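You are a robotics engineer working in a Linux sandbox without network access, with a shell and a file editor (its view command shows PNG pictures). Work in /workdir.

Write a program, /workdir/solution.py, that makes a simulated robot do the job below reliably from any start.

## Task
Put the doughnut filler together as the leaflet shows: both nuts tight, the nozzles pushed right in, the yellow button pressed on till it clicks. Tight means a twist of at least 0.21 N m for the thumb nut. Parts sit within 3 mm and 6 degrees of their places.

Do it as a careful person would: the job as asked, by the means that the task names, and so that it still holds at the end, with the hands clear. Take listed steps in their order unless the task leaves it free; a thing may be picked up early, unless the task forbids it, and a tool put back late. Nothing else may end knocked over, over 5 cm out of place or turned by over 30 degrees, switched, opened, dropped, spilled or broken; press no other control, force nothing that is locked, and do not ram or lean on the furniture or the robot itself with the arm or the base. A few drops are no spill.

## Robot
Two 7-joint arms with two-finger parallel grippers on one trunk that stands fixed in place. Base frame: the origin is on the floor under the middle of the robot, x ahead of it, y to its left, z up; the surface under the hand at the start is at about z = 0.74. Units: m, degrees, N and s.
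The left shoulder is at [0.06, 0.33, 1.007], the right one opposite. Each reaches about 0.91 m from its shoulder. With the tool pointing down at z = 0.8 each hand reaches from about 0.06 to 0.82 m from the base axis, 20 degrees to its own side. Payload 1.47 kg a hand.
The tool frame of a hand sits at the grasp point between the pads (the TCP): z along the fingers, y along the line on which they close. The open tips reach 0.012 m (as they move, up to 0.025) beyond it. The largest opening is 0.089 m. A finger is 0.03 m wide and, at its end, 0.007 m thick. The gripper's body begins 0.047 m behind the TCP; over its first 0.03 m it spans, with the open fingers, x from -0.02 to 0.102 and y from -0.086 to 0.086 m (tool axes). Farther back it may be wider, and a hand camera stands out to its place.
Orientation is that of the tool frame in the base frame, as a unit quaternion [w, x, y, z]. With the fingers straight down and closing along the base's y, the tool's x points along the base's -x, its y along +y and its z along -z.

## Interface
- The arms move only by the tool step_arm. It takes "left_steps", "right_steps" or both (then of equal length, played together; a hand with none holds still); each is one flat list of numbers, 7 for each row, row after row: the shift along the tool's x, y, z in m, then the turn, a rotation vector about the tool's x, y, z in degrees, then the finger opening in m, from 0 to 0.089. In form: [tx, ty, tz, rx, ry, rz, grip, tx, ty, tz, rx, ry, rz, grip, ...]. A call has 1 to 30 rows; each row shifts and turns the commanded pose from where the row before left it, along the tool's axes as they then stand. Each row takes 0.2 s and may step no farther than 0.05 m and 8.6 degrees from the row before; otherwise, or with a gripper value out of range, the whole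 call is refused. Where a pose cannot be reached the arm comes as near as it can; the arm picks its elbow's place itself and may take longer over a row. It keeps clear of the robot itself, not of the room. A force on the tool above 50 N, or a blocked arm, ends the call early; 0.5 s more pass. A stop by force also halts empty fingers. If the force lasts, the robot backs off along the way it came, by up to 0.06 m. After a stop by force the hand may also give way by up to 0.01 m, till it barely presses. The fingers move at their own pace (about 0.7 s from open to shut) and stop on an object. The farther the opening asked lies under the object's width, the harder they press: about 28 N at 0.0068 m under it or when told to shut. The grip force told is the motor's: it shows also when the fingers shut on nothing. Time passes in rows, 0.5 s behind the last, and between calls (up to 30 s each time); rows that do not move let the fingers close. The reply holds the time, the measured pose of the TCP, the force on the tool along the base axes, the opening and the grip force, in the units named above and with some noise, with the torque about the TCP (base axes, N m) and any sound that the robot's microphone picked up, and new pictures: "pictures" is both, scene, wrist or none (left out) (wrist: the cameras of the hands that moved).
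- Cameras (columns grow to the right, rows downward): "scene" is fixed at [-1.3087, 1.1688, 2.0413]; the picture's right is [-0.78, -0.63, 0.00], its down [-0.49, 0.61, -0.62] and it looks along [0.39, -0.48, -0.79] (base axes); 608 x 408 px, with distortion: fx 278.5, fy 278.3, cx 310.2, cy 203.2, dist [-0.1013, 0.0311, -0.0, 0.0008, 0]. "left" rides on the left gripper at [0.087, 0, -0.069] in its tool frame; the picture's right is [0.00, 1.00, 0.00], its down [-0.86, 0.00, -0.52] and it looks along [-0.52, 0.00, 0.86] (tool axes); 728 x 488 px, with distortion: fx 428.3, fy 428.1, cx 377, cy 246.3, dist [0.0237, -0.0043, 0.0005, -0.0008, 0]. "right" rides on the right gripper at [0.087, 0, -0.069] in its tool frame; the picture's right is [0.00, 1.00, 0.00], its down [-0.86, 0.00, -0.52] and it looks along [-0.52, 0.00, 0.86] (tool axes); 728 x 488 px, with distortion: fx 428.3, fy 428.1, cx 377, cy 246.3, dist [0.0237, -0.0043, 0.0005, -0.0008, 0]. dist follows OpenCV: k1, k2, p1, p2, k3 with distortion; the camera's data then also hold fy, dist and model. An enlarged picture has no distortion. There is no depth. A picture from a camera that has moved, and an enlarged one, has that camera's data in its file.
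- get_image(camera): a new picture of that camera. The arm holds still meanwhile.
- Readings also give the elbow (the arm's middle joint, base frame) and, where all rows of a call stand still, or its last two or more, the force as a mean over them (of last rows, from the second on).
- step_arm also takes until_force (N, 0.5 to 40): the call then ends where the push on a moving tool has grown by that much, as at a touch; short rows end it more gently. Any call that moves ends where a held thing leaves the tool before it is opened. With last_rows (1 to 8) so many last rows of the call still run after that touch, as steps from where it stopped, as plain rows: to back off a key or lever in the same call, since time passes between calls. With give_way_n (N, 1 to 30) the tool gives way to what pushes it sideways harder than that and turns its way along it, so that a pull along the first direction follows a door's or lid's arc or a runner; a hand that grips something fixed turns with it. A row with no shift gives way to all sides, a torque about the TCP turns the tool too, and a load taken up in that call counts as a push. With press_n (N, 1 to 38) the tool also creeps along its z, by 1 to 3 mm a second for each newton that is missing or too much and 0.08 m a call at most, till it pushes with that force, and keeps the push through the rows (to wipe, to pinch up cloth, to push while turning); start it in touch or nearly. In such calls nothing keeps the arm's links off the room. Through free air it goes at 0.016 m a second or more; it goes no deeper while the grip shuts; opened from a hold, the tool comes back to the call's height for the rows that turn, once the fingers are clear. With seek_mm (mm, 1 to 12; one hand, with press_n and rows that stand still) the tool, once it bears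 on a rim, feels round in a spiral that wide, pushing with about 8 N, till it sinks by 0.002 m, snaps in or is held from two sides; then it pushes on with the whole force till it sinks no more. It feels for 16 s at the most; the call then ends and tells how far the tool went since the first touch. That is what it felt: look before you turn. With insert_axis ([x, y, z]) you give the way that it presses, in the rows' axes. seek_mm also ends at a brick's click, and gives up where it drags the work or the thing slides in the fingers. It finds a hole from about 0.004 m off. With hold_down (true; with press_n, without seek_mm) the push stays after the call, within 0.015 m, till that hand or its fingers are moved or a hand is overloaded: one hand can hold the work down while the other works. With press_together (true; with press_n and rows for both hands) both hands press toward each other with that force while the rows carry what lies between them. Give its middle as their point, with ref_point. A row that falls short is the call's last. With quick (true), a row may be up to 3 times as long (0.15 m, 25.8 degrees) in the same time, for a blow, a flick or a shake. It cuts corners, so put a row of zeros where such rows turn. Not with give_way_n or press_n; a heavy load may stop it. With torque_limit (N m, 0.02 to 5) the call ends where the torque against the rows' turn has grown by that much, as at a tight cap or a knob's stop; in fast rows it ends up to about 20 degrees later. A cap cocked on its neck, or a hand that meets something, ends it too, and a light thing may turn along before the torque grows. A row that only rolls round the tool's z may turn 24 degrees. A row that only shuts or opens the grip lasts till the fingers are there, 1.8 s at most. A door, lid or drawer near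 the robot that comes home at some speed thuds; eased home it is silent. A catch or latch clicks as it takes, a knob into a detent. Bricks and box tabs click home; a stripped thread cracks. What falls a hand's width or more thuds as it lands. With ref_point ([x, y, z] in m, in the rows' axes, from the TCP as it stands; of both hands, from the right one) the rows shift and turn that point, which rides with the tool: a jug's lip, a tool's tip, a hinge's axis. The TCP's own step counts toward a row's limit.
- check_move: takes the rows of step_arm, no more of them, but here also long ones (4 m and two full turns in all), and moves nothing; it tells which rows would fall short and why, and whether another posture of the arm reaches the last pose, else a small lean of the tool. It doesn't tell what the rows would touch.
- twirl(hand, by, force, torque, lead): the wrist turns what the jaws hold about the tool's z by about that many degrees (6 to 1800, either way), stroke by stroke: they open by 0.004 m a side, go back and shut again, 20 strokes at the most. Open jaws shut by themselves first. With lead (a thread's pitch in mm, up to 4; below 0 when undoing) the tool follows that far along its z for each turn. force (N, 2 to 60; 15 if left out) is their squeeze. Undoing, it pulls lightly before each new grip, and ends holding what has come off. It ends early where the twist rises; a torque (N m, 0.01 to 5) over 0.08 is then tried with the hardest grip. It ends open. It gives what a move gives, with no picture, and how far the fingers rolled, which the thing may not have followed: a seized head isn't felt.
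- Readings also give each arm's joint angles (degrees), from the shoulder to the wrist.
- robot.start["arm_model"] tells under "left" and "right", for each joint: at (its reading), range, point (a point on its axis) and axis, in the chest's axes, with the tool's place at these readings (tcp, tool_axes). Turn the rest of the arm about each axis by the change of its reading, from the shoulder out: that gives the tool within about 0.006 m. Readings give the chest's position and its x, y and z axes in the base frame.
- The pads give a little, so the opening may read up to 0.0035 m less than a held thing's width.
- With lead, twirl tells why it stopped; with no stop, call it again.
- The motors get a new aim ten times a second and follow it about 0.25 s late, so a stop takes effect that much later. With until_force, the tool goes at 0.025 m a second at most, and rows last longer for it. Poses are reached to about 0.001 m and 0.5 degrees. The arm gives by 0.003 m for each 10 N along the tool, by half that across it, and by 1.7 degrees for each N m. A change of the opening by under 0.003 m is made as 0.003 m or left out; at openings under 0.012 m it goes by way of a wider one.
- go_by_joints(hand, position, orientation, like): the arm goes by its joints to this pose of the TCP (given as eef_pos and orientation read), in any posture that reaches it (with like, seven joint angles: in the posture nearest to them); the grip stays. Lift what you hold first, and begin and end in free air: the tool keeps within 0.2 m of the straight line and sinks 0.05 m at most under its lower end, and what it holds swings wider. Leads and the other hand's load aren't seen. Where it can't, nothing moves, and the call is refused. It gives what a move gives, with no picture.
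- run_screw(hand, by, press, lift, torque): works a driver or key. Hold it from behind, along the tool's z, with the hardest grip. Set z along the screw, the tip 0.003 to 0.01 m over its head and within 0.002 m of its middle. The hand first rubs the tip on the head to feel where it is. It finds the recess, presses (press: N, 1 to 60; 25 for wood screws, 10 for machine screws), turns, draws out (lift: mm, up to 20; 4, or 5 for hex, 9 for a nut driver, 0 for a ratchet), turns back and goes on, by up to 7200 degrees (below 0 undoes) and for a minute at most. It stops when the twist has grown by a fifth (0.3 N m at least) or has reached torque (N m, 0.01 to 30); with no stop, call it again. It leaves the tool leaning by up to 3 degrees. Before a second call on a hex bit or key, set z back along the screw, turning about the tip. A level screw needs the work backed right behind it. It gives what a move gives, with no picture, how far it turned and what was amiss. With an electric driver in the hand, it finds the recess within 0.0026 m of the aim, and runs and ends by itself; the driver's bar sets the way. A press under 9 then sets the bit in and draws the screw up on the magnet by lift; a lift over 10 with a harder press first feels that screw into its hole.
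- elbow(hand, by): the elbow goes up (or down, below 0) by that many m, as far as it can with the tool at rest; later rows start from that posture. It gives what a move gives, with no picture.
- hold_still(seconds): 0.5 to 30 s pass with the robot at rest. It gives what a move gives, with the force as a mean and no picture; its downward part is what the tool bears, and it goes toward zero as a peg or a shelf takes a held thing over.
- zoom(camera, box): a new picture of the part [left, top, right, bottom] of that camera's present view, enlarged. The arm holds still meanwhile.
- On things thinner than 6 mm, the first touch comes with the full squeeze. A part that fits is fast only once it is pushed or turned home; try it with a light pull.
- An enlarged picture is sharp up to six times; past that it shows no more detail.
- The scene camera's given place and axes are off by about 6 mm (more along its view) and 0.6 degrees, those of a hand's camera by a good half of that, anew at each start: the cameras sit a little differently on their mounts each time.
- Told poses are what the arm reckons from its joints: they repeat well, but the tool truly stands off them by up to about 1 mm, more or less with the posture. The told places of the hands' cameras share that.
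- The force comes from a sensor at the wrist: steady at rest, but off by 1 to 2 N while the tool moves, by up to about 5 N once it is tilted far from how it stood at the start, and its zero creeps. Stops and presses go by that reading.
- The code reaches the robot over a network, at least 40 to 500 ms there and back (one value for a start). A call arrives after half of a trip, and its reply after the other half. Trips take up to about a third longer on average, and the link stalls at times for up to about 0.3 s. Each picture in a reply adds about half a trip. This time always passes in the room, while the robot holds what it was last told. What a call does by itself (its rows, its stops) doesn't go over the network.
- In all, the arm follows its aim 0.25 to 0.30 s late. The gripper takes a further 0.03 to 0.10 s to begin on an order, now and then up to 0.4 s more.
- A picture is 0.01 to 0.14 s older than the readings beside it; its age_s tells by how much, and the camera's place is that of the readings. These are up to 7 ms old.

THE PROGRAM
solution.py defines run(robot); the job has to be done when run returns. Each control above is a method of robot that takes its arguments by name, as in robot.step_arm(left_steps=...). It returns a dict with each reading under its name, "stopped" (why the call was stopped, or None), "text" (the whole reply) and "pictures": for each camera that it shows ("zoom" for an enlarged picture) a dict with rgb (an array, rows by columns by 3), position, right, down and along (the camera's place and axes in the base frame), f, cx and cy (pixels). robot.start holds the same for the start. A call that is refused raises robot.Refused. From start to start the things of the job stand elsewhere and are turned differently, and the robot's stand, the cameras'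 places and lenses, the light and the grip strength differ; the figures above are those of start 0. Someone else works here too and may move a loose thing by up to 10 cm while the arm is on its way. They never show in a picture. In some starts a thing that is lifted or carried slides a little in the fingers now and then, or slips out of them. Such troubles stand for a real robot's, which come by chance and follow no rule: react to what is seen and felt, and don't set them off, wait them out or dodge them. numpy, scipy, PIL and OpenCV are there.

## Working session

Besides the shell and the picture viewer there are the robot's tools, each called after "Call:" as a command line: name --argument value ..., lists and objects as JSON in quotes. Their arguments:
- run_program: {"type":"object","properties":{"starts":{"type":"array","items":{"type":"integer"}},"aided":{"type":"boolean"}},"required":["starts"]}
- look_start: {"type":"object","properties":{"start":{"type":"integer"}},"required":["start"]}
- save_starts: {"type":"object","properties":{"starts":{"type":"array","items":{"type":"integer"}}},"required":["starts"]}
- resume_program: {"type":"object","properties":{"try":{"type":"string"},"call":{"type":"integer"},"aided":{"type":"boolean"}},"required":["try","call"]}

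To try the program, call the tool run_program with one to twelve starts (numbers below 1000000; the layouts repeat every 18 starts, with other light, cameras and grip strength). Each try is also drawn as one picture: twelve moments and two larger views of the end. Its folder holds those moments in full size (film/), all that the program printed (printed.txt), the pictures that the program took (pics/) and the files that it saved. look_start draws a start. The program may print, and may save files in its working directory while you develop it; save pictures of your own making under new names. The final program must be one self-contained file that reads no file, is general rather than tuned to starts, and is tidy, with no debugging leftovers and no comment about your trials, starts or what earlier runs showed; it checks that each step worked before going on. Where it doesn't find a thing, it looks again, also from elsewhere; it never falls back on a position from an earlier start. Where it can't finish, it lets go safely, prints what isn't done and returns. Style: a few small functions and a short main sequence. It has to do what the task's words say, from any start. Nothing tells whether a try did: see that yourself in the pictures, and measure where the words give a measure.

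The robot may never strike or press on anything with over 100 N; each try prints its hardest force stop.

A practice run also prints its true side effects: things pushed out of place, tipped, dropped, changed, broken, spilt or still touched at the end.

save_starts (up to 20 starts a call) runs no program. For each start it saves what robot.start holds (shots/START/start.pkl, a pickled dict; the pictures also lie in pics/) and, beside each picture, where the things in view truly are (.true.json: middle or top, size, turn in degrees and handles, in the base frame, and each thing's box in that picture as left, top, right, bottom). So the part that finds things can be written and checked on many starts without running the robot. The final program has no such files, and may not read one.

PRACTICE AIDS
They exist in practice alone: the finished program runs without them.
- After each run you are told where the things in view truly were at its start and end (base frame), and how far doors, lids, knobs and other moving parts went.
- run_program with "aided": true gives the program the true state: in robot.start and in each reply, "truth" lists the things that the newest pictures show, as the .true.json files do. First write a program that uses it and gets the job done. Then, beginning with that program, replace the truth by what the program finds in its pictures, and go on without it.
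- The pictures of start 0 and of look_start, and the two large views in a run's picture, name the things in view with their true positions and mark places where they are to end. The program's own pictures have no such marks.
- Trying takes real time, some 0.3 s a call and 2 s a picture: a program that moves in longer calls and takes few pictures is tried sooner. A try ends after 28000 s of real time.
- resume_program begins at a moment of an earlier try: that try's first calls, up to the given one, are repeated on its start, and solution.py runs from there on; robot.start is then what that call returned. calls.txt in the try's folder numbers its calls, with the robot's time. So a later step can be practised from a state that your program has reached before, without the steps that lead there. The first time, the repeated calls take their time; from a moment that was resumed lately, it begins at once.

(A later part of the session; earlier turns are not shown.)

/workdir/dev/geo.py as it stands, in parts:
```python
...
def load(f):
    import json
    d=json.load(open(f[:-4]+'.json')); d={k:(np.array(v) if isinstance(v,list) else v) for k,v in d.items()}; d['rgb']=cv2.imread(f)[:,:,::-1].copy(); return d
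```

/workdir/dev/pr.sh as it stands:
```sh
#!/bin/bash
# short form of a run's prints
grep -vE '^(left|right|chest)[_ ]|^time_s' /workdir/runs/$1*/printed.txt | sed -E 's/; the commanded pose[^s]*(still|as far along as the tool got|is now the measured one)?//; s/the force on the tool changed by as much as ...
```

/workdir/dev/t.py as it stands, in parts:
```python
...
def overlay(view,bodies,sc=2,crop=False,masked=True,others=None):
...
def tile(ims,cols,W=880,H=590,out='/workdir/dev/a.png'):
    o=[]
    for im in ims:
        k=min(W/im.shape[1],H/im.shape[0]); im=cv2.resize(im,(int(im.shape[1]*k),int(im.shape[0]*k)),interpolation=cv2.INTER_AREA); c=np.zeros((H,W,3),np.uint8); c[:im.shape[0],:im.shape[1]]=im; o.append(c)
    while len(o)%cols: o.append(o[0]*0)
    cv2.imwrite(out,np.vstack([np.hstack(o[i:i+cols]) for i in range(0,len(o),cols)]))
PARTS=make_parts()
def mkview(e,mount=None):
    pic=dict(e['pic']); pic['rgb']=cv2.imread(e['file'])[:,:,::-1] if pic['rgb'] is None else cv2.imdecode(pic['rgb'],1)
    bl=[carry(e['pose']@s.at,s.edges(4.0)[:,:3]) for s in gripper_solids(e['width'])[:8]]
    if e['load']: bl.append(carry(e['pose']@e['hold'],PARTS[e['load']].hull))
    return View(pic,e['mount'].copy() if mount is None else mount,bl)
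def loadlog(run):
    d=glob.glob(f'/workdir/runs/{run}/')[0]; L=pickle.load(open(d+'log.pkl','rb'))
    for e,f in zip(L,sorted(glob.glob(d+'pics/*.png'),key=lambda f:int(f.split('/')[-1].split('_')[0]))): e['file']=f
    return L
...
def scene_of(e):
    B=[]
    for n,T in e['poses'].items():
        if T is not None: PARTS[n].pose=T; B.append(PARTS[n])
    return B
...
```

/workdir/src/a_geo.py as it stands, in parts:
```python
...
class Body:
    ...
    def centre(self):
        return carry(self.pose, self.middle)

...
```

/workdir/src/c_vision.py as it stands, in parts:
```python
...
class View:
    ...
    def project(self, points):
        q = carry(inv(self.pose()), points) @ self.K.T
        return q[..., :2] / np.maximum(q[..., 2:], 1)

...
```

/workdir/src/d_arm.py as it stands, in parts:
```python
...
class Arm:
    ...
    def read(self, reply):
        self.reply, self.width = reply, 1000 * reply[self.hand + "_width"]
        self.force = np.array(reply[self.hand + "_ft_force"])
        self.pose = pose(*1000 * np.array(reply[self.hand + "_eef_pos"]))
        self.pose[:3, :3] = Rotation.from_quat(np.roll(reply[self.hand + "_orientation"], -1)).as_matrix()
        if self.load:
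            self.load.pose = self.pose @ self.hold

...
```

```bash
cd /workdir && dev/pr.sh 016_start0 | grep -v "  find" | head -100; echo; dev/pr.sh 016_start1/ | grep -v "  find" | head -1; cat runs/016_start1/printed.txt | grep -v "  find" | cut -c1-220 | head -100
```

```text
[31 80s] left [ 3.23 -4.51 -0.23 -0.13  0.08 -0.02]
[31 80s] right [-2.19  0.99  5.6   0.22 -0.04  0.05]
[31 80s] base [ 384.67  -32.03  740.   -142.39   -0.     -0.  ]
[31 80s] == survey 04:52:54 cpu 20
[31 80s] pull 0.0 room 108.9828974156801
[31 80s] == pan 04:52:55 cpu 21
[34 106s] pick pan left view 14 q 0.60 moved [-0.88 -0.13 -0.   -0.17 -0.    0.  ]
[37 111s]   gripped 56.0 27.0 force [-0.2 -0.3 -0.1] off [ 0.25 -0.02 -0.49 -0.27 -0.01  0.16]
[38 112s]   held view 15 q 0.83 side [ 0.    0.27 -0.    0.01  0.   -0.  ] seen [-1.61 -0.29  0.92 -0.27 -0.51  0.1 ]
[39 114s]   lifted 56.0 force [ 0.1 -0.4 -1.2]
[42 119s]   aloft view 16 q 0.72 moved [ 0.37  0.14  0.    0.05 -0.   -0.  ]
[45 125s]   machine view 17 q 0.62 moved [ 0.13  0.09 -0.15  0.1  -0.   -0.  ]
[45 125s]   host q 0.62 moved [ 0.14  0.09 -0.15  0.1  -0.   -0.  ]
[45 125s]   hold view 17 q 0.51 0.76 slid [ 0.95 -0.3   1.57  0.27 -0.21  0.16]
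[47 130s]   wobbled True short 4.3 force [-0.3  0.4 -0.2] [-0.04, -0.03, 0.0] off [-0.19  0.8  -4.28 -0.02 -0.64 -0.21]
[48 132s]   wobbled True short 4.3 force [-0.3  0.5 -0.2] [-0.07, -0.03, 0.0] off [-0.05  0.78 -4.28 -0.02 -0.21 -0.36]
[49 134s]   wobbled True short 4.3 force [-0.6  0.4 -0.2] [-0.06, -0.05, -0.01] off [-0.05  0.78 -4.28 -0.02 -0.35 -0.43]
[50 136s]   wobbled True short 4.4 force [-0.5  0.3 -0.2] [-0.03, -0.04, -0.01] off [ 0.45  0.79 -4.38 -0.02 -0.06 -0.29]
[51 138s]   wobbled True short 4.2 force [-0.8  0.3  0.1] [-0.01, -0.12, 0.0] off [ 1.01  0.72 -4.18 -0.28 -0.53 -0.25]
[52 140s]   wobbled True short 4.4 force [-0.4  0.6  0.2] [-0.09, -0.02, -0.01] off [ 1.    0.58 -4.38  0.19 -0.13 -0.15]
[53 142s]   wobbled True short 4.1 force [-0.8  0.4  0.3] [-0.06, -0.05, -0.01] off [ 1.22  0.63 -4.08  0.09 -0.42 -0.29]
[54 144s]   wobbled True short 4.2 force [-0.5  0.5  0.1] [-0.06, -0.04, -0.01] off [ 1.14  0.57 -4.18  0.09 -0.31 -0.32]
[55 145s]   again short 3.9
[58 149s]   placed view 18 q 0.63 machine [ 0.22  0.42 -0.   -0.06] part [-0.3   0.2   2.33  0.44  0.15 -1.66]
[58 149s] == block 04:55:45 cpu 22
[62 158s] pick block left view 19 q 0.82 moved [ 0.17 -0.95  0.    0.05  0.    0.  ]
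[65 163s]   gripped 56.0 28.0 force [-1.3 -0.3  1.8] off [ 0.44 -0.11 -0.69  0.17  0.24 -0.08]
[66 164s]   held view 20 q 0.71 side [ 0.    0.1  -0.    0.07  0.    0.  ] seen [ 0.31  0.03 -0.34 -0.04 -0.07 -0.01]
[67 166s]   lifted 56.0 force [ 0.1  0.1 -6.2]
[70 171s]   aloft view 21 q 0.76 moved [ 0.12 -0.45 -0.   -0.07  0.   -0.  ]
[73 176s]   machine view 22 q 0.65 moved [ 0.2  -0.31  0.17  0.01 -0.    0.  ]
[73 176s]   host q 0.76 moved [ 0.23 -0.2   0.17  0.   -0.    0.  ]
[73 176s]   hold view 22 q 0.54 0.61 slid [ 0.24  0.16 -0.11 -0.06 -0.08 -0.07]
[75 184s]   wobbled False short 11.8 force [ 0.   0.1 -5.8] [-0.04, -0.01, 0.0] off [ -0.7   -0.7  -11.78   0.21  -0.17  -0.07]
[76 188s]   wobbled False short -0.3 force [ 0.9 -0.1 -2.6] [-0.12, 0.19, 0.04] off [-0.11  0.41  0.33  0.1  -0.03  0.  ]
[79 192s]   placed view 23 q 0.85 machine [ 0.09  0.11 -0.   -0.02] part [ 0.4  -0.62  0.41 -0.12  0.11 -0.07]
[79 192s] == valve 04:57:36 cpu 23
[84 202s] pick valve right view 24 q 0.86 moved [-0.2   0.57 -0.    0.   -0.    0.  ]
[87 207s]   gripped 12.0 20.5 force [-0.3  0.  -0.1] off [-0.09 -0.18  0.22  0.03 -0.33  0.15]
[88 208s]   held view 25 q 0.35 side [-0.   -0.7  -0.   -0.18 -0.   -0.  ] seen [-0.52 -0.02 -0.53  0.    1.17 -0.09]
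[89 209s]   lifted 12.0 force [-0.3  0.  -0.2]
[92 215s]   aloft view 26 q 0.72 moved [-0.17  0.71 -0.   -0.09  0.   -0.  ]
[94 218s]   machine view 27 q 0.68 moved [-0.06  0.84  0.21 -0.09  0.   -0.  ]
[94 218s]   host q 0.78 moved [ 0.1   0.82  0.21 -0.06  0.   -0.  ]
[94 218s]   hold view 27 q 0.38 0.44 slid [-0.92  0.33  0.68 -0.    0.83 -0.19]
[96 223s]   lowered False short -0.1 off [ 0.15  0.54  0.13  0.16 -0.03  0.06]
[99 227s]   placed view 28 q 0.72 machine [ 0.2   0.07 -0.    0.02] part [ 0.25  0.28  0.75 -0.    0.47 -0.56]
[99 227s] == sleeve 04:59:10 cpu 24
[103 236s] pick sleeve right view 29 q 0.75 moved [-0.16  0.46 -0.   -0.    0.   -0.  ]
[106 241s]   gripped 25.2 27.8 force [-0.2 -0.2  0.1] off [-0.23  0.47  0.59 -0.05 -0.16  0.04]
[107 242s]   held view 30 q 0.68 side [-0.    0.29 -0.   -0.16 -0.   -0.  ] seen [-0.09 -0.02 -0.14 -0.   -0.43 -0.04]
[108 243s]   lifted 25.2 force [-0.5  0.2 -0.2]
[111 249s]   aloft view 31 q 0.79 moved [-0.1   0.09 -0.    0.02  0.   -0.  ]
[113 252s]   machine view 32 q 0.75 moved [-0.08  0.24 -0.21 -0.02  0.    0.  ]
[113 252s]   host q 0.86 moved [-0.03  0.22 -0.21 -0.    0.    0.  ]
[113 252s]   hold view 32 q 0.35 0.58 slid [-0.03 -0.04  0.57  0.    0.09  0.02]
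[115 257s]   lowered False short -0.5 off [ 0.08  0.3   0.49 -0.16  0.25  0.14]
[118 260s]   placed view 33 q 0.77 machine [ 0.1   0.09 -0.   -0.04] part [ 0.24 -0.03  0.43  0.    0.67  0.17]
[118 260s] == gasket 05:00:40 cpu 25
[122 267s] pick gasket right view 34 q 0.84 moved [ 0.68  0.09  0.    0.05 -0.    0.  ]
[125 272s]   gripped 52.0 27.3 force [-0.3  0.5  0.1] off [-0.08 -0.   -0.29 -0.16 -0.   -0.  ]
[126 273s]   held view 35 q 0.72 side [ 0.   -0.29 -0.   -0.13 -0.   -0.  ] seen [-0.08  0.05 -0.51  0.08  0.1  -0.03]
[127 275s]   lifted 52.0 force [-0.4  0.1 -0.4]
[130 280s]   aloft view 36 q 0.66 moved [-0.02 -0.17  0.    0.01  0.    0.  ]
[133 285s]   machine view 37 q 0.61 moved [-0.03 -0.1  -0.15 -0.01 -0.    0.  ]
[133 285s]   host q 0.61 moved [ 0.07 -0.11 -0.15  0.02 -0.    0.  ]
[133 285s]   hold view 37 q 0.42 0.69 slid [ 0.13 -0.29 -0.02 -0.02 -0.14 -0.01]
[135 294s]   wobbled False short 0.0 force [-1.4 -0.7  2.1] [0.02, -0.03, 0.0] off [ 0.33  0.42 -0.04 -0.17 -0.18  0.24]
[138 297s]   placed view 38 q 0.89 machine [0.31 0.2  0.   0.16] part [-0.65  0.62  0.21 -0.14  0.08  0.04]
[138 297s] == plate 05:02:25 cpu 26
[142 305s] pick plate right view 39 q 0.68 moved [ 0.87  0.21  0.    0.11 -0.    0.  ]
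[145 310s]   gripped 56.0 27.3 force [-0.4  0.2 -0.1] off [ 0.19 -0.09 -0.09 -0.1  -0.    0.16]
[146 311s]   held view 40 q 0.71 side [ 0.   -0.34 -0.   -0.3  -0.   -0.  ] seen [ 0.41 -0.01 -0.6   0.17  0.09 -0.1 ]
[147 313s]   lifted 56.0 force [-0.4  0.1 -2.4]
[150 320s]   aloft view 41 q 0.66 moved [-0.56 -0.17  0.   -0.03 -0.    0.  ]
[153 326s]   machine view 42 q 0.60 moved [-0.53  0.    0.41 -0.09 -0.    0.  ]
[153 326s]   host q 0.58 moved [-0.44  0.07  0.41 -0.16 -0.    0.  ]
[153 326s]   hold view 42 q 0.48 0.64 slid [ 0.28 -0.19 -0.43  0.02 -0.05  0.07]
[155 334s]   wobbled False short -0.4 force [-0.6 -0.4  0.6] [-0.01, -0.02, -0.01] off [ 0.53  0.38  0.35 -0.22 -0.01  0.01]
[158 338s]   placed view 43 q 0.79 machine [0.42 0.36 0.   0.25] part [-1.15  0.32  0.04 -0.24  0.11  0.16]
[158 338s] == nut 1 05:04:02 cpu 28
[163 351s] pick nut 1 left view 44 q 0.20 moved [-0.19  0.2   0.    0.   -0.   -0.  ]
Traceback (most recent call last):
  File "solution.py", line 1155, in run
    install(bench,step)
    ~~~~~~~^^^^^^^^^^^^
  File "solution.py", line 1053, in install
  File "solution.py", line 810, in find
    raise Setback(f"the {part.name} was not found")
<run_path>.Setback: the nut 1 was not found
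[197 467s] SETBACK the nut 1 was not found

[31 83s] left [-1.87 -0.38  4.53 -0.21  0.15  0.3 ]
[31 83s] right [-8.19 -1.47  4.8   0.26  0.02  0.31]
[31 83s] base [ 375.82 -287.35  740.    179.19   -0.      0.  ]
[31 83s] == survey 04:52:21 cpu 19
[31 83s] pull 0.0 room 65.09171294215672
[31 83s] == pan 04:52:22 cpu 20
[35 108s] pick pan right view 14 q 0.50 moved [ 0.21  0.44 -0.   -0.06  0.   -0.  ]
[38 114s]   gripped 56.0 21.7 force [0.  0.  0.1] off [ 0.24 -0.1  -0.39 -0.11  0.07  0.09]
[39 115s]   held view 15 q 0.70 side [-0.   -0.8  -0.   -0.11  0.    0.  ] seen [-1.22  0.42  1.05  0.06 -0.06 -0.15]
[40 116s]   lifted 56.0 force [ 0.  -0.2 -1. ]
[43 122s]   aloft view 16 q 0.74 moved [ 0.01  1.39  0.    0.23 -0.   -0.  ]
[46 128s]   machine view 17 q 0.70 moved [-0.05  1.28  0.77  0.22  0.   -0.  ]
[46 128s]   host q 0.70 moved [-0.05  1.27  0.77  0.22  0.   -0.  ]
[46 128s]   hold view 17 q 0.42 0.71 slid [-0.41  0.5   0.52  0.33 -1.14 -0.13]
[48 133s]   wobbled True short 1.5 force [-0.5  0.4  3. ] [-0.08, -0.19, 0.01] off [ 0.09  0.66 -1.5  -0.03  0.51  0.14]
[51 137s]   placed view 18 q 0.83 machine [ 0.16  0.94 -0.   -0.14] part [ 0.38 -0.43 -1.38  0.33  2.42 -0.3 ]
[51 137s] == block 04:54:25 cpu 21
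[55 144s] pick block right view 19 q 0.88 moved [ 0.79 -0.4  -0.   -0.04 -0.   -0.  ]
[58 149s]   gripped 56.0 22.3 force [-0.4  0.   0.6] off [-0.19 -0.54 -0.09 -0.03 -0.08  0.08]
[59 150s]   held view 20 q 0.73 side [-0.   -0.53  0.   -0.01 -0.    0.  ] seen [-0.26  0.04  0.15 -0.03  0.08  0.03]
[60 152s]   lifted 56.0 force [ 0.  -0.1 -5.7]
[63 159s]   aloft view 21 q 0.57 moved [-0.35 -0.09 -0.    0.16  0.    0.  ]
[66 165s]   machine view 22 q 0.51 moved [-0.7  -1.8  -1.57  0.67  0.   -0.  ]
[66 165s]   host q 0.61 moved [-0.54 -0.81 -1.57  0.22 -0.   -0.  ]
[66 165s]   hold view 22 q 0.32 0.67 slid [-0.21 -0.28  0.04  0.04 -0.07 -0.08]
[68 170s]   wobbled True short 52.6 force [-0.6 -0.8 -3.9] [-0.01, -0.11, -0.06] off [ -1.51  -0.75 -52.56   0.01   0.35  -0.05]
[69 172s]   wobbled True short 52.2 force [-1.4 -3.1 -3.9] [-0.08, -0.15, 0.03] off [ -0.31  -0.76 -52.16   0.12   0.23  -0.16]
[70 173s]   wobbled True short 52.5 force [-4.6 -2.4 -0.6] [-0.04, -0.1, 0.02] off [  0.09  -0.77 -52.46   0.12  -0.23  -0.05]
[71 174s]   wobbled True short 52.5 force [-0.1 -0.4 -5.1] [0.02, -0.03, -0.02] off [ -0.11  -0.56 -52.47   0.01  -0.23   0.29]
[72 176s]   wobbled True short 52.3 force [-4.9 -2.1 -1.5] [-0.02, -0.09, 0.01] off [  0.09  -0.67 -52.27   0.12  -0.23   0.29]
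[73 177s]   wobbled True short 52.2 force [ 0.   0.2 -5.3] [-0.02, 0.0, -0.01] off [ -0.11  -0.76 -52.16   0.12  -0.23  -0.05]
[74 178s]   wobbled True short 51.2 force [-2.   0.4 -5. ] [0.01, 0.16, -0.03] off [  0.29  -0.36 -51.17   0.12  -0.45  -0.05]
[75 186s]   wobbled True short 1.2 force [-2.7  0.4 -5. ] [0.06, 0.23, 0.06] off [ 0.8   0.27 -1.17 -0.11 -0.34  0.07]
[78 190s]   placed view 23 q 0.85 machine [ 0.34  0.05  0.   -0.09] part [-0.93  0.23  0.78  0.33 -0.07 -0.14]
[78 190s] == valve 04:56:54 cpu 22
[82 198s] pick valve right view 24 q 0.82 moved [ 0.11  0.37  0.    0.   -0.    0.  ]
[85 203s]   gripped 12.0 22.4 force [ 0.2 -0.3  0.3] off [ 0.23  0.1  -0.28 -0.14  0.16 -0.  ]
[86 204s]   held view 25 q 0.38 side [ 0.   -0.    0.    0.03  0.   -0.  ] seen [-0.28 -0.07 -0.37  0.    1.28 -0.  ]
[87 206s]   lifted 12.0 force [0.1 0.2 0.2]
[90 211s]   aloft view 26 q 0.69 moved [-0.48  0.36  0.    0.11 -0.    0.  ]
[92 214s]   machine view 27 q 0.64 moved [-0.89  0.17  0.56  0.11 -0.    0.  ]
[92 214s]   host q 0.85 moved [-0.92  0.11  0.56  0.08 -0.    0.  ]
[92 214s]   hold view 27 q 0.25 0.41 slid [-0.13  0.18 -0.16 -0.   -0.28 -0.13]
[94 219s]   lowered False short 0.0 off [-0.11  0.88 -0.01 -0.28  0.07 -0.09]
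[97 223s]   placed view 28 q 0.62 machine [ 0.15  0.01  0.   -0.  ] part [-0.07 -0.05 -0.28  0.    0.47  0.88]
[97 223s] == sleeve 04:58:26 cpu 23
[101 231s] pick sleeve right view 29 q 0.74 moved [ 0.38  0.47 -0.   -0.   -0.    0.  ]
[104 236s]   gripped 24.299999999999997 19.6 force [-0.1  0.   0.2] off [-0.49  0.23 -0.21  0.1   0.08 -0.24]
[105 238s]   held view 30 q 0.44 side [ 0.    0.06  0.    0.05  0.   -0.  ] seen [ 0.67  0.18 -0.04  0.   -0.44 -0.11]
[106 240s]   lifted 24.299999999999997 force [-0.1 -0.2  0.1]
[109 249s]   aloft view 31 q 0.66 moved [ 0.04  0.11  0.    0.06 -0.    0.  ]
[111 252s]   machine view 32 q 0.65 moved [ 0.2   0.23  0.68  0.05 -0.    0.  ]
[111 252s]   host q 0.82 moved [ 0.03  0.16  0.68  0.03 -0.    0.  ]
[111 252s]   hold view 32 q 0.22 0.57 slid [-0.53 -0.08 -0.39 -0.   -0.07 -0.05]
[113 256s]   lowered True short 14.0 off [ -0.07  -0.78 -13.96  -0.23  -0.12  -0.06]
[114 260s]   sought ['the right tool went since the first touch: [-0.0007, 0.0011, -0.014]'] stopped in row 2 (right hand): it sank and bears again, or is held from two sides; the commanded pose is now the measured one
[114 260s]   short -0.0 off [-0.73  0.52  0.04 -0.33 -0.54  0.12]
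[117 263s]   placed view 33 q 0.77 machine [-0.97  0.47 -0.   -0.11] part [-0.02  0.22 -0.02  0.    0.39  0.03]
[117 263s] == gasket 05:00:33 cpu 24
[121 272s] pick gasket right view 34 q 0.91 moved [ 0.98 -0.34  0.   -0.02 -0.    0.  ]
[124 277s]   gripped 52.1 22.1 force [-0.1 -0.3  0.6] off [ 0.09 -0.25 -0.09  0.15 -0.08 -0.08]
[125 278s]   held view 35 q 0.74 side [-0.   -0.26 -0.    0.03 -0.   -0.  ] seen [ 0.18 -0.   -0.51  0.05  0.01 -0.01]
[126 280s]   lifted 52.1 force [ 0.1 -0.5 -0.4]
[129 287s]   aloft view 36 q 0.62 moved [ 0.42 -0.27 -0.   -0.1  -0.   -0.  ]
[132 292s]   machine view 37 q 0.57 moved [ 0.29 -0.39 -0.59 -0.04 -0.    0.  ]
[132 292s]   host q 0.60 moved [ 0.12 -0.03 -0.59 -0.07 -0.    0.  ]
[132 292s]   hold view 37 q 0.37 0.70 slid [ 0.37 -0.01  0.51 -0.05 -0.07 -0.05]
[134 299s]   wobbled True short 11.8 force [ 0.  -0.1  0. ] [0.04, -0.01, 0.01] off [  1.62   0.5  -11.75   0.12  -0.1   -0.09]
[135 302s]   wobbled True short 8.0 force [-2.4  0.3  2.8] [0.07, 0.05, 0.01] off [ 1.82  0.6  -7.95  0.12 -0.1  -0.09]
[136 303s]   wobbled True short 8.0 force [-7.4  0.8  5.3] [0.12, -0.09, 0.02] off [ 1.82  0.7  -7.95  0.   -0.21  0.03]
[137 305s]   wobbled True short 8.0 force [-0.8 -0.4  1.1] [0.05, 0.12, 0.02] off [ 1.92  0.7  -7.95  0.   -0.21 -0.09]
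[138 306s]   wobbled True short 8.0 force [-7.  -1.9  6.2] [0.03, -0.1, -0.01] off [ 1.92  0.5  -7.95  0.12 -0.33 -0.2 ]
[139 308s]   wobbled True short 7.9 force [-1.3 -0.3  0.8] [0.07, -0.05, 0.02] off [ 1.92  0.4  -7.85  0.23 -0.22  0.26]
[140 309s]   wobbled True short 7.8 force [-3.1  0.2  3.6] [0.06, 0.34, 0.06] off [ 1.92  0.4  -7.75  0.12 -0.22  0.26]
[141 311s]   wobbled True short 7.7 force [-4.5 -0.2  3.8] [0.07, -0.22, 0.01] off [ 2.02  0.29 -7.65  0.12 -0.33 -0.2 ]
[142 312s]   again short 7.7
[145 316s]   placed view 38 q 0.81 machine [-0.49  0.08  0.    0.  ] part [-1.    0.71 11.7  -0.05 -0.11 -0.21]
[145 316s] == plate 05:03:32 cpu 26
[149 323s] pick plate right view 39 q 0.80 moved [ 1.05 -0.23  0.   -0.02 -0.    0.  ]
[152 328s]   gripped 56.0 22.5 force [-0.1 -0.4  0.2] off [-0.06 -0.06  0.11 -0.17  0.08  0.08]
[153 329s]   held view 40 q 0.75 side [ 0.   -0.1  -0.   -0.01  0.   -0.  ] seen [ 0.39 -0.04 -0.31  0.02 -0.01 -0.04]
[154 331s]   lifted 56.0 force [ 0.2 -0.2 -2. ]
[157 338s]   aloft view 41 q 0.38 moved [ 0.38 -0.26  0.    0.01 -0.    0.  ]
[160 344s]   machine view 42 q 0.46 moved [ 0.14 -0.38 -0.62  0.02 -0.    0.  ]
[160 344s]   host q 0.57 moved [ 0.16 -0.31 -0.62  0.   -0.    0.  ]
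[160 344s]   hold view 42 q 0.56 0.65 slid [ 0.02  0.08  0.18 -0.   -0.1  -0.16]
[162 350s]   wobbled True short 12.0 force [-4.7  0.7  2.5] [0.09, -0.21, 0.02] off [ -0.12   0.2  -11.99  -0.12   0.03   0.15]
[163 352s]   wobbled True short 12.0 force [-0.5  0.4  0.3] [0.05, 0.04, 0.04] off [ -0.12   0.1  -11.99  -0.12   0.03   0.15]
[164 354s]   wobbled True short 12.0 force [ 0.1 -0.1 -2. ] [0.04, 0.0, 0.01] off [ -0.32   0.2  -11.99  -0.12   0.03   0.15]
[165 356s]   wobbled True short 11.9 force [-0.2  0.1 -2.3] [0.04, -0.02, 0.0] off [  0.68   0.49 -11.89  -0.12   0.03   0.15]
[166 358s]   wobbled True short 10.8 force [-0.1  0.3 -2. ] [0.01, -0.01, 0.0] off [  0.98   0.59 -10.78  -0.12  -0.43   0.27]
[167 360s]   wobbled True short 10.5 force [-0.1 -0.1 -2.3] [0.05, -0.03, 0.01] off [  0.98   0.49 -10.48  -0.12  -0.43   0.15]
[168 362s]   wobbled True short 10.1 force [ 0.5 -0.4 -2. ] [0.09, 0.04, 0.0] off [  0.28   0.2  -10.09  -0.12  -0.43   0.04]
[169 366s]   wobbled True short 0.4 force [0.7 2.4 0. ] [0.05, -0.09, 0.01] off [-0.24  0.32 -0.39 -0.23  0.72  0.04]
[172 370s]   placed view 43 q 0.72 machine [0.16 0.09 0.   0.04] part [-0.24  0.07  1.    0.16 -0.11  0.13]
[172 370s] == nut 1 05:06:43 cpu 27
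[176 378s] pick nut 1 right view 44 q 0.28 moved [ 0.38  0.46  0.    0.    0.   -0.  ]
Traceback (most recent call last):
  File "solution.py", line 1155, in run
    install(bench,step)grep: /workdir/runs/016_start1/*/printed.txt: No such file or directory
```

```bash
cd /workdir && cat > dev/x1.py <<'E'
exec(open('/workdir/dev/t.py').read())
ims=[]
for run in ('016_start13','016_start0','016_start1'):
    L=loadlog(run); e=L[44]; v=mkview(e); B=scene_of(e); n=PARTS['nut 1']
    uv=v.project(n.centre()[None])[0].astype(int)
    im=v.rgb[max(0,uv[1]-70):uv[1]+70,uv[0]-70:uv[0]+70,::-1]
    ims.append(cv2.resize(im,None,fx=4,fy=4,interpolation=cv2.INTER_CUBIC)[::-1,::-1])
    ims.append(overlay(v,[n],4,True,others=B))
tile(ims[::2]+ims[1::2],3,560,560)
E
python3 dev/x1.py
```

```text
(no output)
```

View /workdir/dev/a.png

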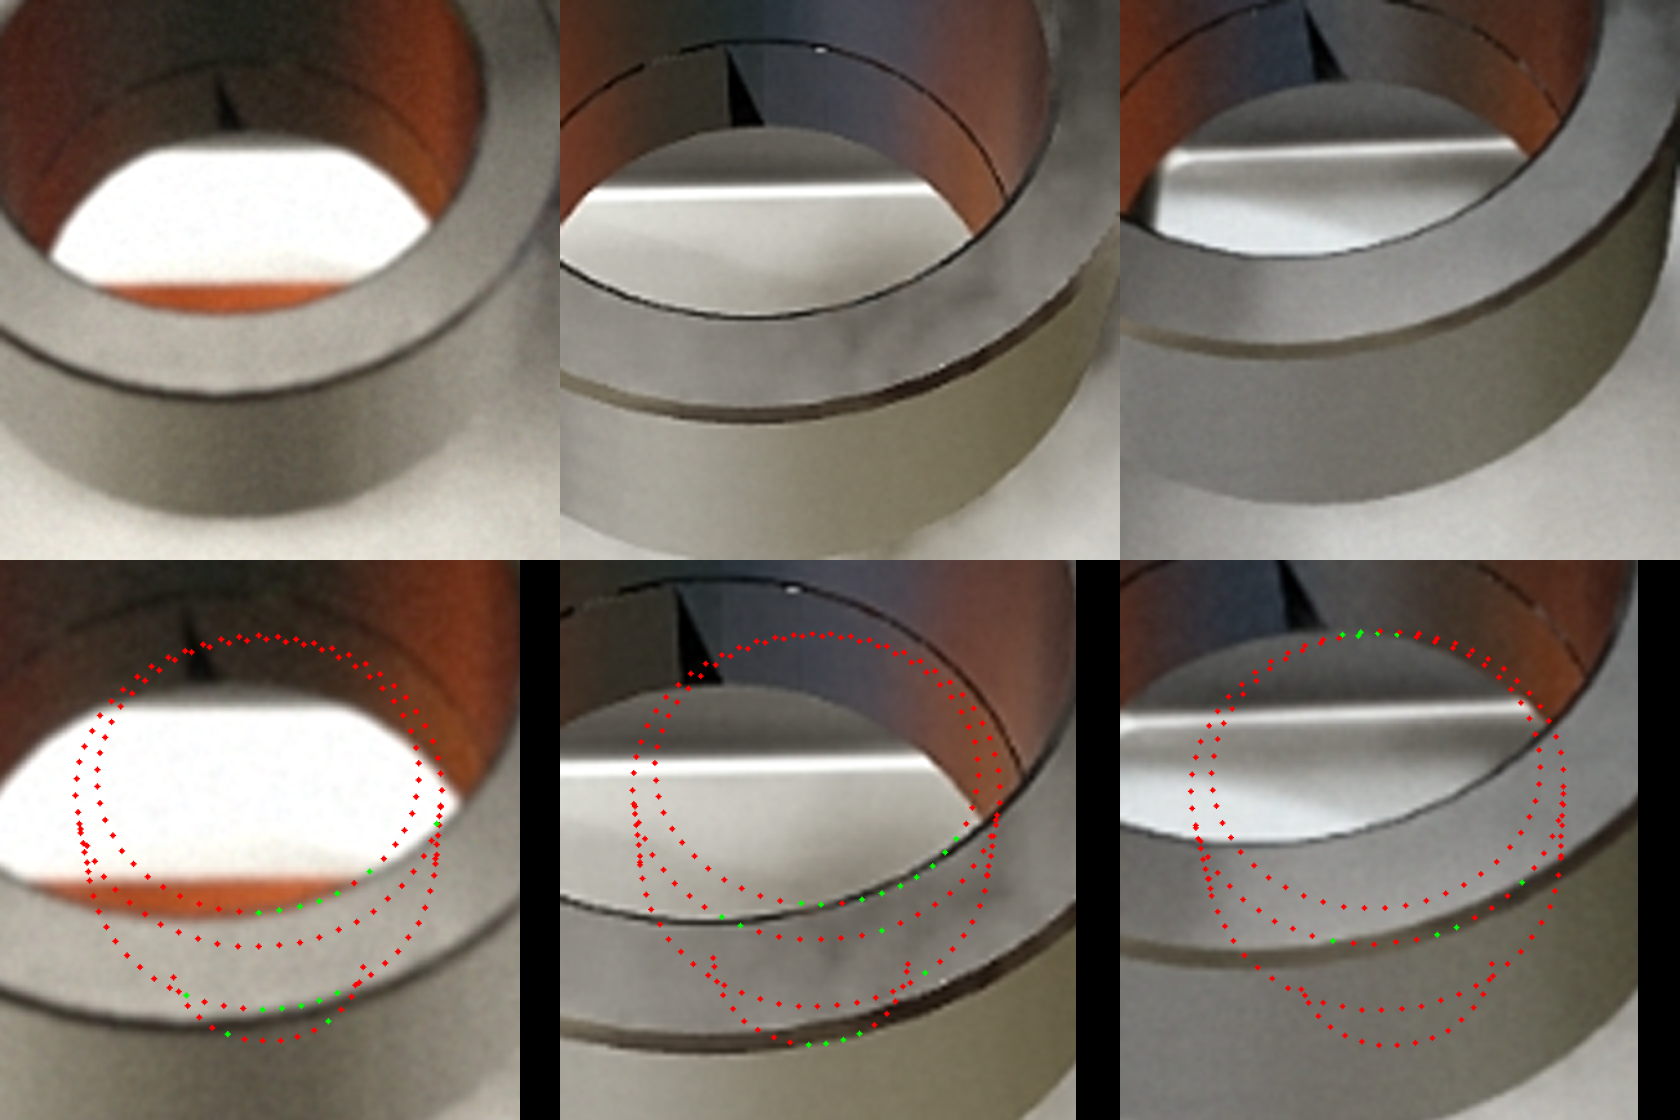

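```bash
cd /workdir && ls runs/016_start13/ runs/016_start13/pics | head -100 | tr '\n' ' '; python3 - <<'E'
import pickle
L=pickle.load(open('/workdir/runs/016_start13/log.pkl','rb')); print(len(L),[e['hand'][0] for e in L])
E
head -30 runs/016_start13/calls.txt | cut -c1-200; cat runs/016_start13/pics/$(ls runs/016_start13/pics | grep json | head -1)
```

```text
runs/016_start13/: calls.txt ckpt.pkl film film.png log.pkl pics printed.txt solution.py  runs/016_start13/pics: 000_left.json 000_left.png 000_right.json 000_right.png 000_scene.json 000_scene.png 004_left.json 004_left.png 006_left.json 006_left.png 009_left.json 009_left.png 014_right.json 014_right.png 016_right.json 016_right.png 019_right.json 019_right.png 021_right.json 021_right.png 024_right.json 024_right.png 027_right.json 027_right.png 029_right.json 029_right.png 033_left.json 033_left.png 036_left.json 036_left.png 039_left.json 039_left.png 041_left.json 041_left.png 045_left.json 045_left.png 050_left.json 050_left.png 055_left.json 055_left.png 059_left.json 059_left.png 065_left.json 065_left.png 070_left.json 070_left.png 075_left.json 075_left.png 080_left.json 080_left.png 084_left.json 084_left.png 091_left.json 091_left.png 098_right.json 098_right.png 102_right.json 102_right.png 107_right.json 107_right.png 109_right.json 109_right.png 115_right.json 115_right.png 120_right.json 120_right.png 124_right.json 124_right.png 129_right.json 129_right.png 131_right.json 131_right.png 136_right.json 136_right.png 142_left.json 142_left.png 147_left.json 147_left.png 151_left.json 151_left.png 155_left.json 155_left.png 169_left.json 169_left.png 174_left.json 174_left.png 178_left.json 178_left.png 182_left.json 57 ['l', 'l', 'l', 'r', 'r', 'r', 'r', 'r', 'r', 'r', 'l', 'l', 'l', 'l', 'l', 'l',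 'l', 'l', 'l', 'l', 'l', 'l', 'l', 'l', 'r', 'r', 'r', 'r', 'r', 'r', 'r', 'r', 'r', 'r', 'l', 'l', 'l', 'l', 'l', 'l', 'l', 'l', 'l', 'l', 'l', 'r', 'r', 'l', 'l', 'l', 'l', 'r', 'r', 'r', 'r', 'r', 'r']
1 3.0 s go_by_joints
2 9.1 s go_by_joints
3 9.9 s step_arm
4 12.0 s go_by_joints
5 12.9 s step_arm
6 14.2 s go_by_joints
7 15.1 s step_arm
8 20.7 s go_by_joints
9 26.3 s go_by_joints
10 27.1 s step_arm
11 29.0 s go_by_joints
12 29.9 s step_arm
13 31.4 s go_by_joints
14 32.3 s step_arm
15 34.6 s go_by_joints
16 35.5 s step_arm
17 38.2 s go_by_joints
18 39.0 s step_arm
19 45.1 s go_by_joints
20 45.9 s step_arm
21 48.5 s go_by_joints
22 49.3 s step_arm
23 51.7 s go_by_joints
24 56.0 s go_by_joints
25 56.8 s step_arm
26 59.3 s go_by_joints
27 60.2 s step_arm
28 66.2 s go_by_joints
29 67.1 s step_arm
30 69.6 s go_by_joints
{"position": [0.4433, 0.0736, 1.173], "right": [-0.0014, 1.0, -0.0019], "down": [0.8568, 0.0021, 0.5156], "along": [0.5156, -0.0009, -0.8568], "f": 428.3, "cx": 377.0, "cy": 246.3, "fy": 428.1, "dist": [0.0237, -0.0043, 0.0005, -0.0008, 0], "model": "radial", "age_s": 0.022}
```

```bash
cd /workdir && python3 - <<'E'
exec(open('/workdir/dev/ed.py').read())
s=open('dev/t.py').read()
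s=s.replace("sorted(glob.glob(d+'pics/*.png'),key=","sorted([f for f in glob.glob(d+'pics/*.png') if '/000_' not in f],key=")
open('dev/t.py','w').write(s)
E
cat dev/ed.py; python3 dev/x1.py
```

```text
def sub(f,a,b):
    f='/workdir/src/'+f if '/' not in f else f
    s=open(f).read(); assert s.count(a)==1,(f,a,s.count(a)); open(f,'w').write(s.replace(a,b))
def cut(f,a,b,new):
    f='/workdir/src/'+f
    s=open(f).read(); i=s.index(a); j=s.index(b,i) if b else len(s); open(f,'w').write(s[:i]+new+s[j:])
```

View /workdir/dev/a.png

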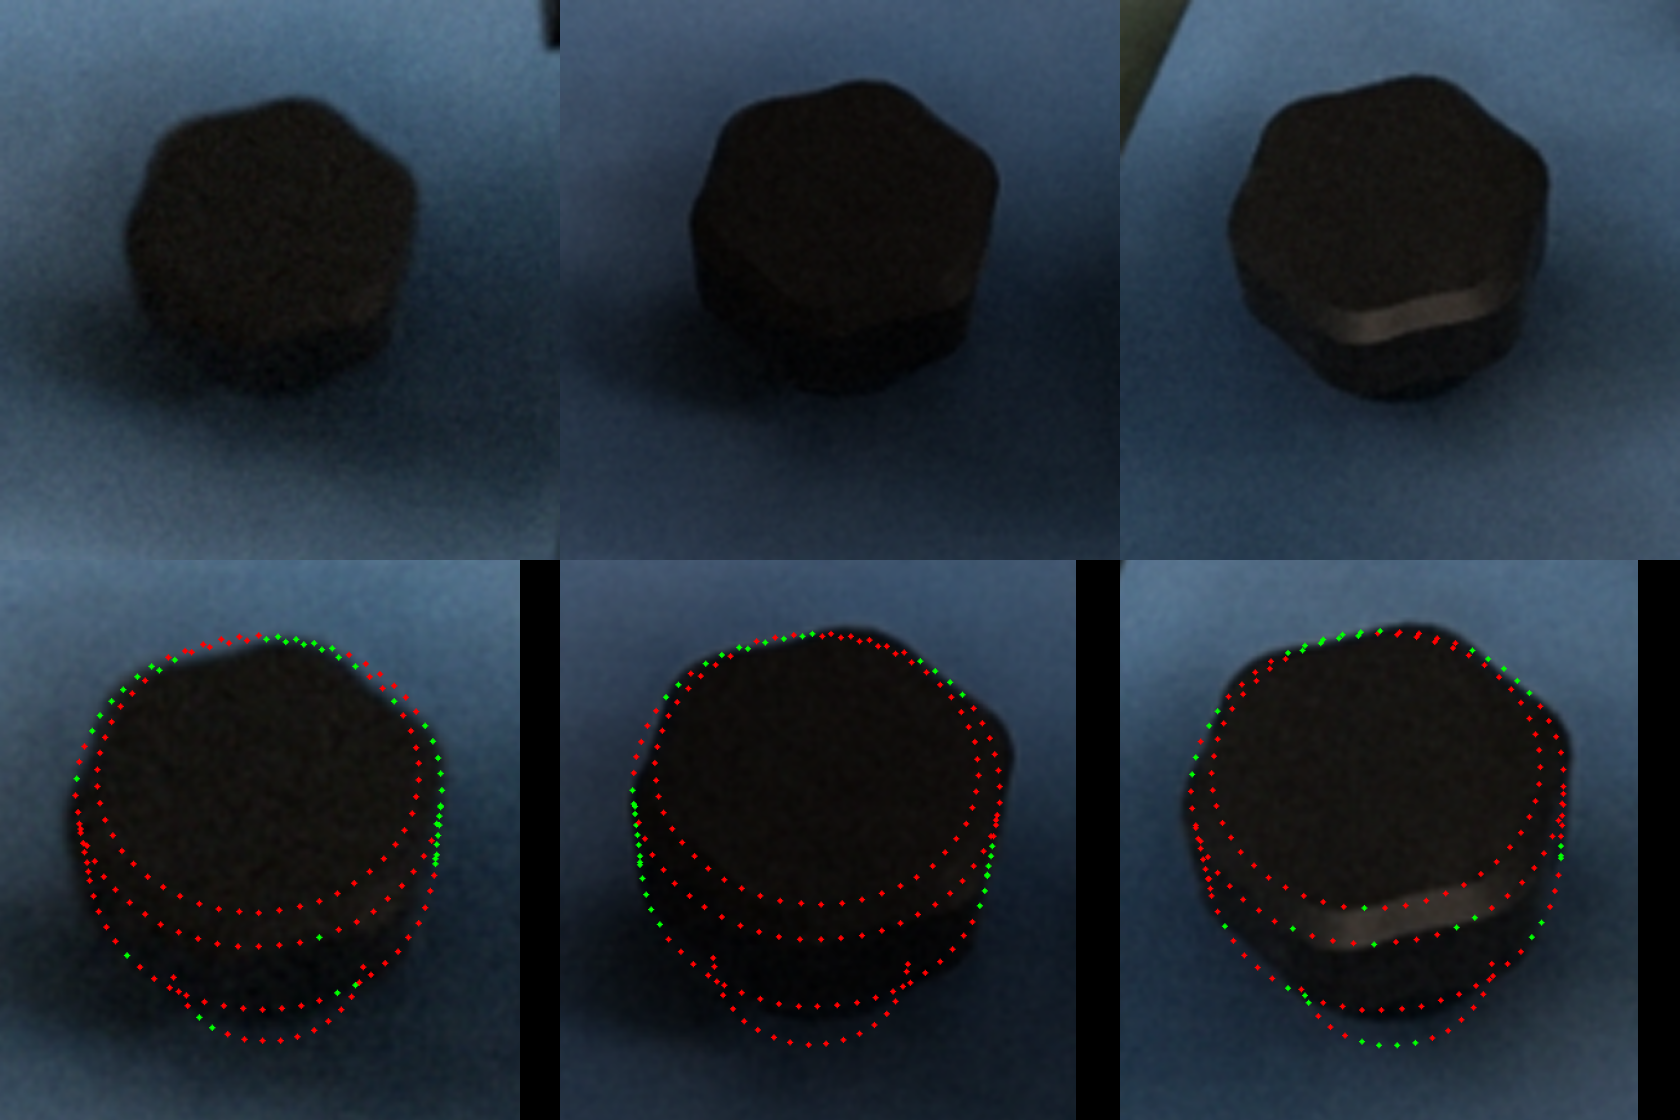

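```bash
cd /workdir && cat dev/dims.py; python3 - <<'E'
import json
for t in json.load(open('/workdir/shots/0/pics/000_scene.true.json')) if False else []: pass
import glob
f=glob.glob('/workdir/shots/13/**/*scene*.true.json',recursive=True); print(f)
d=json.load(open(f[0]))
for t in (d if isinstance(d,list) else d.get('things',d)): print(t)
E
cat > dev/x1.py <<'E'
exec(open('/workdir/dev/t.py').read())
ims=[]
for run in ('016_start13','016_start0'):
  L=loadlog(run)
  for i in (14,15,17,18):
    e=L[i]; v=mkview(e); B=scene_of(L[i+1] if i in(14,18) else e); n=PARTS['pan']
    if e['load']: n.pose=e['pose']@e['hold']
    ims.append(overlay(v,[n],3,True,masked=not e['load'],others=B))
tile(ims,4,480,600)
E
python3 dev/x1.py
```

```text
def fit_dims(build,D,groups,fixed=(),reaches=(2.5,2,1.5,1,1,0.8,0.8),spacing=2.5,free=np.array([1,1,1,.05,.05,.3]),held=False):
    """groups: list of [view,pose]; each has its own small pose correction"""
    D=dict(D); names=[k for k in D if k not in fixed]; n=len(names); tot=np.zeros(n+6*len(groups))
    for reach in reaches:
        body=Body(build(D),spacing=spacing); alts=[Body(build({**D,k:D[k]+1e-4}),spacing=spacing) for k in names]; Js=[];Es=[]
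        for j,g in enumerate(groups):
            v=g[0]; body.pose=g[1]; P,m,E=v.probe(body,g[2] if len(g)>2 else (),held)
            if not len(P): continue
            eye=carry(inv(g[1]),v.pose()[:3,3]); A=carry(g[1],body.edges(spacing,eye)[:,:3])
            from scipy.spatial import cKDTree
            idx=cKDTree(A).query(P)[1]; J=np.zeros((len(P),len(tot)))
            for i,b in enumerate(alts):
                B=carry(g[1],b.edges(spacing,eye)[:,:3])
                if len(B)==len(A): J[:,i]=((B-A)[idx]*m).sum(1)/1e-4
            J[:,n+6*j:n+6*j+6]=jacobian(pose(*body.centre()),P,m); Js.append(J); Es.append(E)
        J=np.vstack(Js); slack=np.r_[np.full(n,3.),np.tile(free,len(groups))]
        step,w=refine(J,np.vstack(Es),np.zeros(len(tot)),tot,slack,(reach,)*4); tot+=step
        for i,k in enumerate(names): D[k]+=step[i]
        for j,g in enumerate(groups): body.pose=g[1]; move(body,pose(*body.centre()),step[n+6*j:n+6*j+6]); g[1]=body.pose
    print({k:round(float(v),2) for k,v in D.items()},round(w.mean(),3)); return D,body
['/workdir/shots/13/pics/000_scene.true.json']
{'name': 'doughnut filler base', 'centre': [0.451, -0.006, 0.804], 'size': [0.22, 0.16, 0.127], 'yaw': -89.0, 'tilt': 0, 'foot_top_z': [0.74, 0.867], 'box': [162, 176, 192, 211]}
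{'name': 'drip pan', 'centre': [0.289, -0.245, 0.772], 'size': [0.12, 0.056, 0.02], 'yaw': -91.0, 'tilt': 0, 'foot_top_z': [0.762, 0.782], 'box': [201, 166, 211, 178]}
{'name': 'pump block', 'centre': [0.56, 0.329, 0.783], 'size': [0.184, 0.056, 0.042], 'yaw': -91.0, 'tilt': 0, 'foot_top_z': [0.762, 0.804], 'box': [136, 217, 157, 248]}
{'name': 'green sleeve', 'centre': [0.364, -0.376, 0.778], 'size': [0.025, 0.025, 0.032], 'yaw': -91.0, 'tilt': 0, 'foot_top_z': [0.762, 0.794]}
{'name': 'gasket', 'centre': [0.372, 0.332, 0.771], 'size': [0.184, 0.052, 0.003], 'yaw': -91.0, 'tilt': 0, 'foot_top_z': [0.77, 0.773], 'box': [176, 217, 191, 242]}
{'name': 'head plate', 'centre': [0.464, 0.331, 0.782], 'size': [0.184, 0.056, 0.024], 'yaw': -91.0, 'tilt': 0, 'foot_top_z': [0.77, 0.794], 'box': [157, 219, 175, 244]}
{'name': 'custard hopper', 'centre': [0.519, -0.37, 0.817], 'size': [0.096, 0.094, 0.146], 'yaw': -91.0, 'tilt': 0, 'foot_top_z': [0.744, 0.89], 'box': [163, 149, 180, 169]}
{'name': 'hopper lid', 'centre': [0.522, -0.23, 0.78], 'size': [0.098, 0.098, 0.037], 'yaw': -91.0, 'tilt': 0, 'foot_top_z': [0.762, 0.799], 'box': [164, 173, 179, 181]}
{'name': 'plunger', 'centre': [0.425, -0.328, 0.792], 'size': [0.015, 0.015, 0.097], 'yaw': -91.0, 'tilt': 0, 'foot_top_z': [0.744, 0.841], 'box': [184, 159, 189, 170]}
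{'name': 'filling nozzle', 'centre': [0.641, 0.398, 0.779], 'size': [0.017, 0.091, 0.017], 'yaw': -1.0, 'tilt': 0, 'foot_top_z': [0.77, 0.787], 'box': [125, 237, 132, 251]}
{'name': 'filling nozzle', 'centre': [0.639, 0.27, 0.779], 'size': [0.017, 0.091, 0.017], 'yaw': -1.0, 'tilt': 0, 'foot_top_z': [0.77, 0.787], 'box': [132, 221, 138, 233]}
{'name': 'thumb nut', 'centre': [0.367, -0.206, 0.77], 'size': [0.029, 0.029, 0.03], 'yaw': -91.0, 'tilt': 0, 'foot_top_z': [0.755, 0.785]}
{'name': 'thumb nut', 'centre': [0.366, -0.281, 0.77], 'size': [0.029, 0.029, 0.03], 'yaw': -91.0, 'tilt': 0, 'foot_top_z': [0.755, 0.785]}
{'name': 'plunger button', 'centre': [0.425, -0.248, 0.776], 'size': [0.038, 0.038, 0.028], 'yaw': -91.0, 'tilt': 0, 'foot_top_z': [0.762, 0.79], 'box': [183, 171, 189, 176]}
{'name': 'drying board', 'centre': [0.415, -0.298, 0.751], 'size': [0.25, 0.33, 0.022], 'yaw': -91.0, 'tilt': 0, 'foot_top_z': [0.74, 0.762], 'box': [161, 161, 214, 187]}
{'name': 'drying board', 'centre': [0.5, 0.33, 0.761], 'size': [0.25, 0.33, 0.042], 'yaw': -91.0, 'tilt': 0, 'foot_top_z': [0.74, 0.782], 'box': [122, 215, 194, 258]}
```

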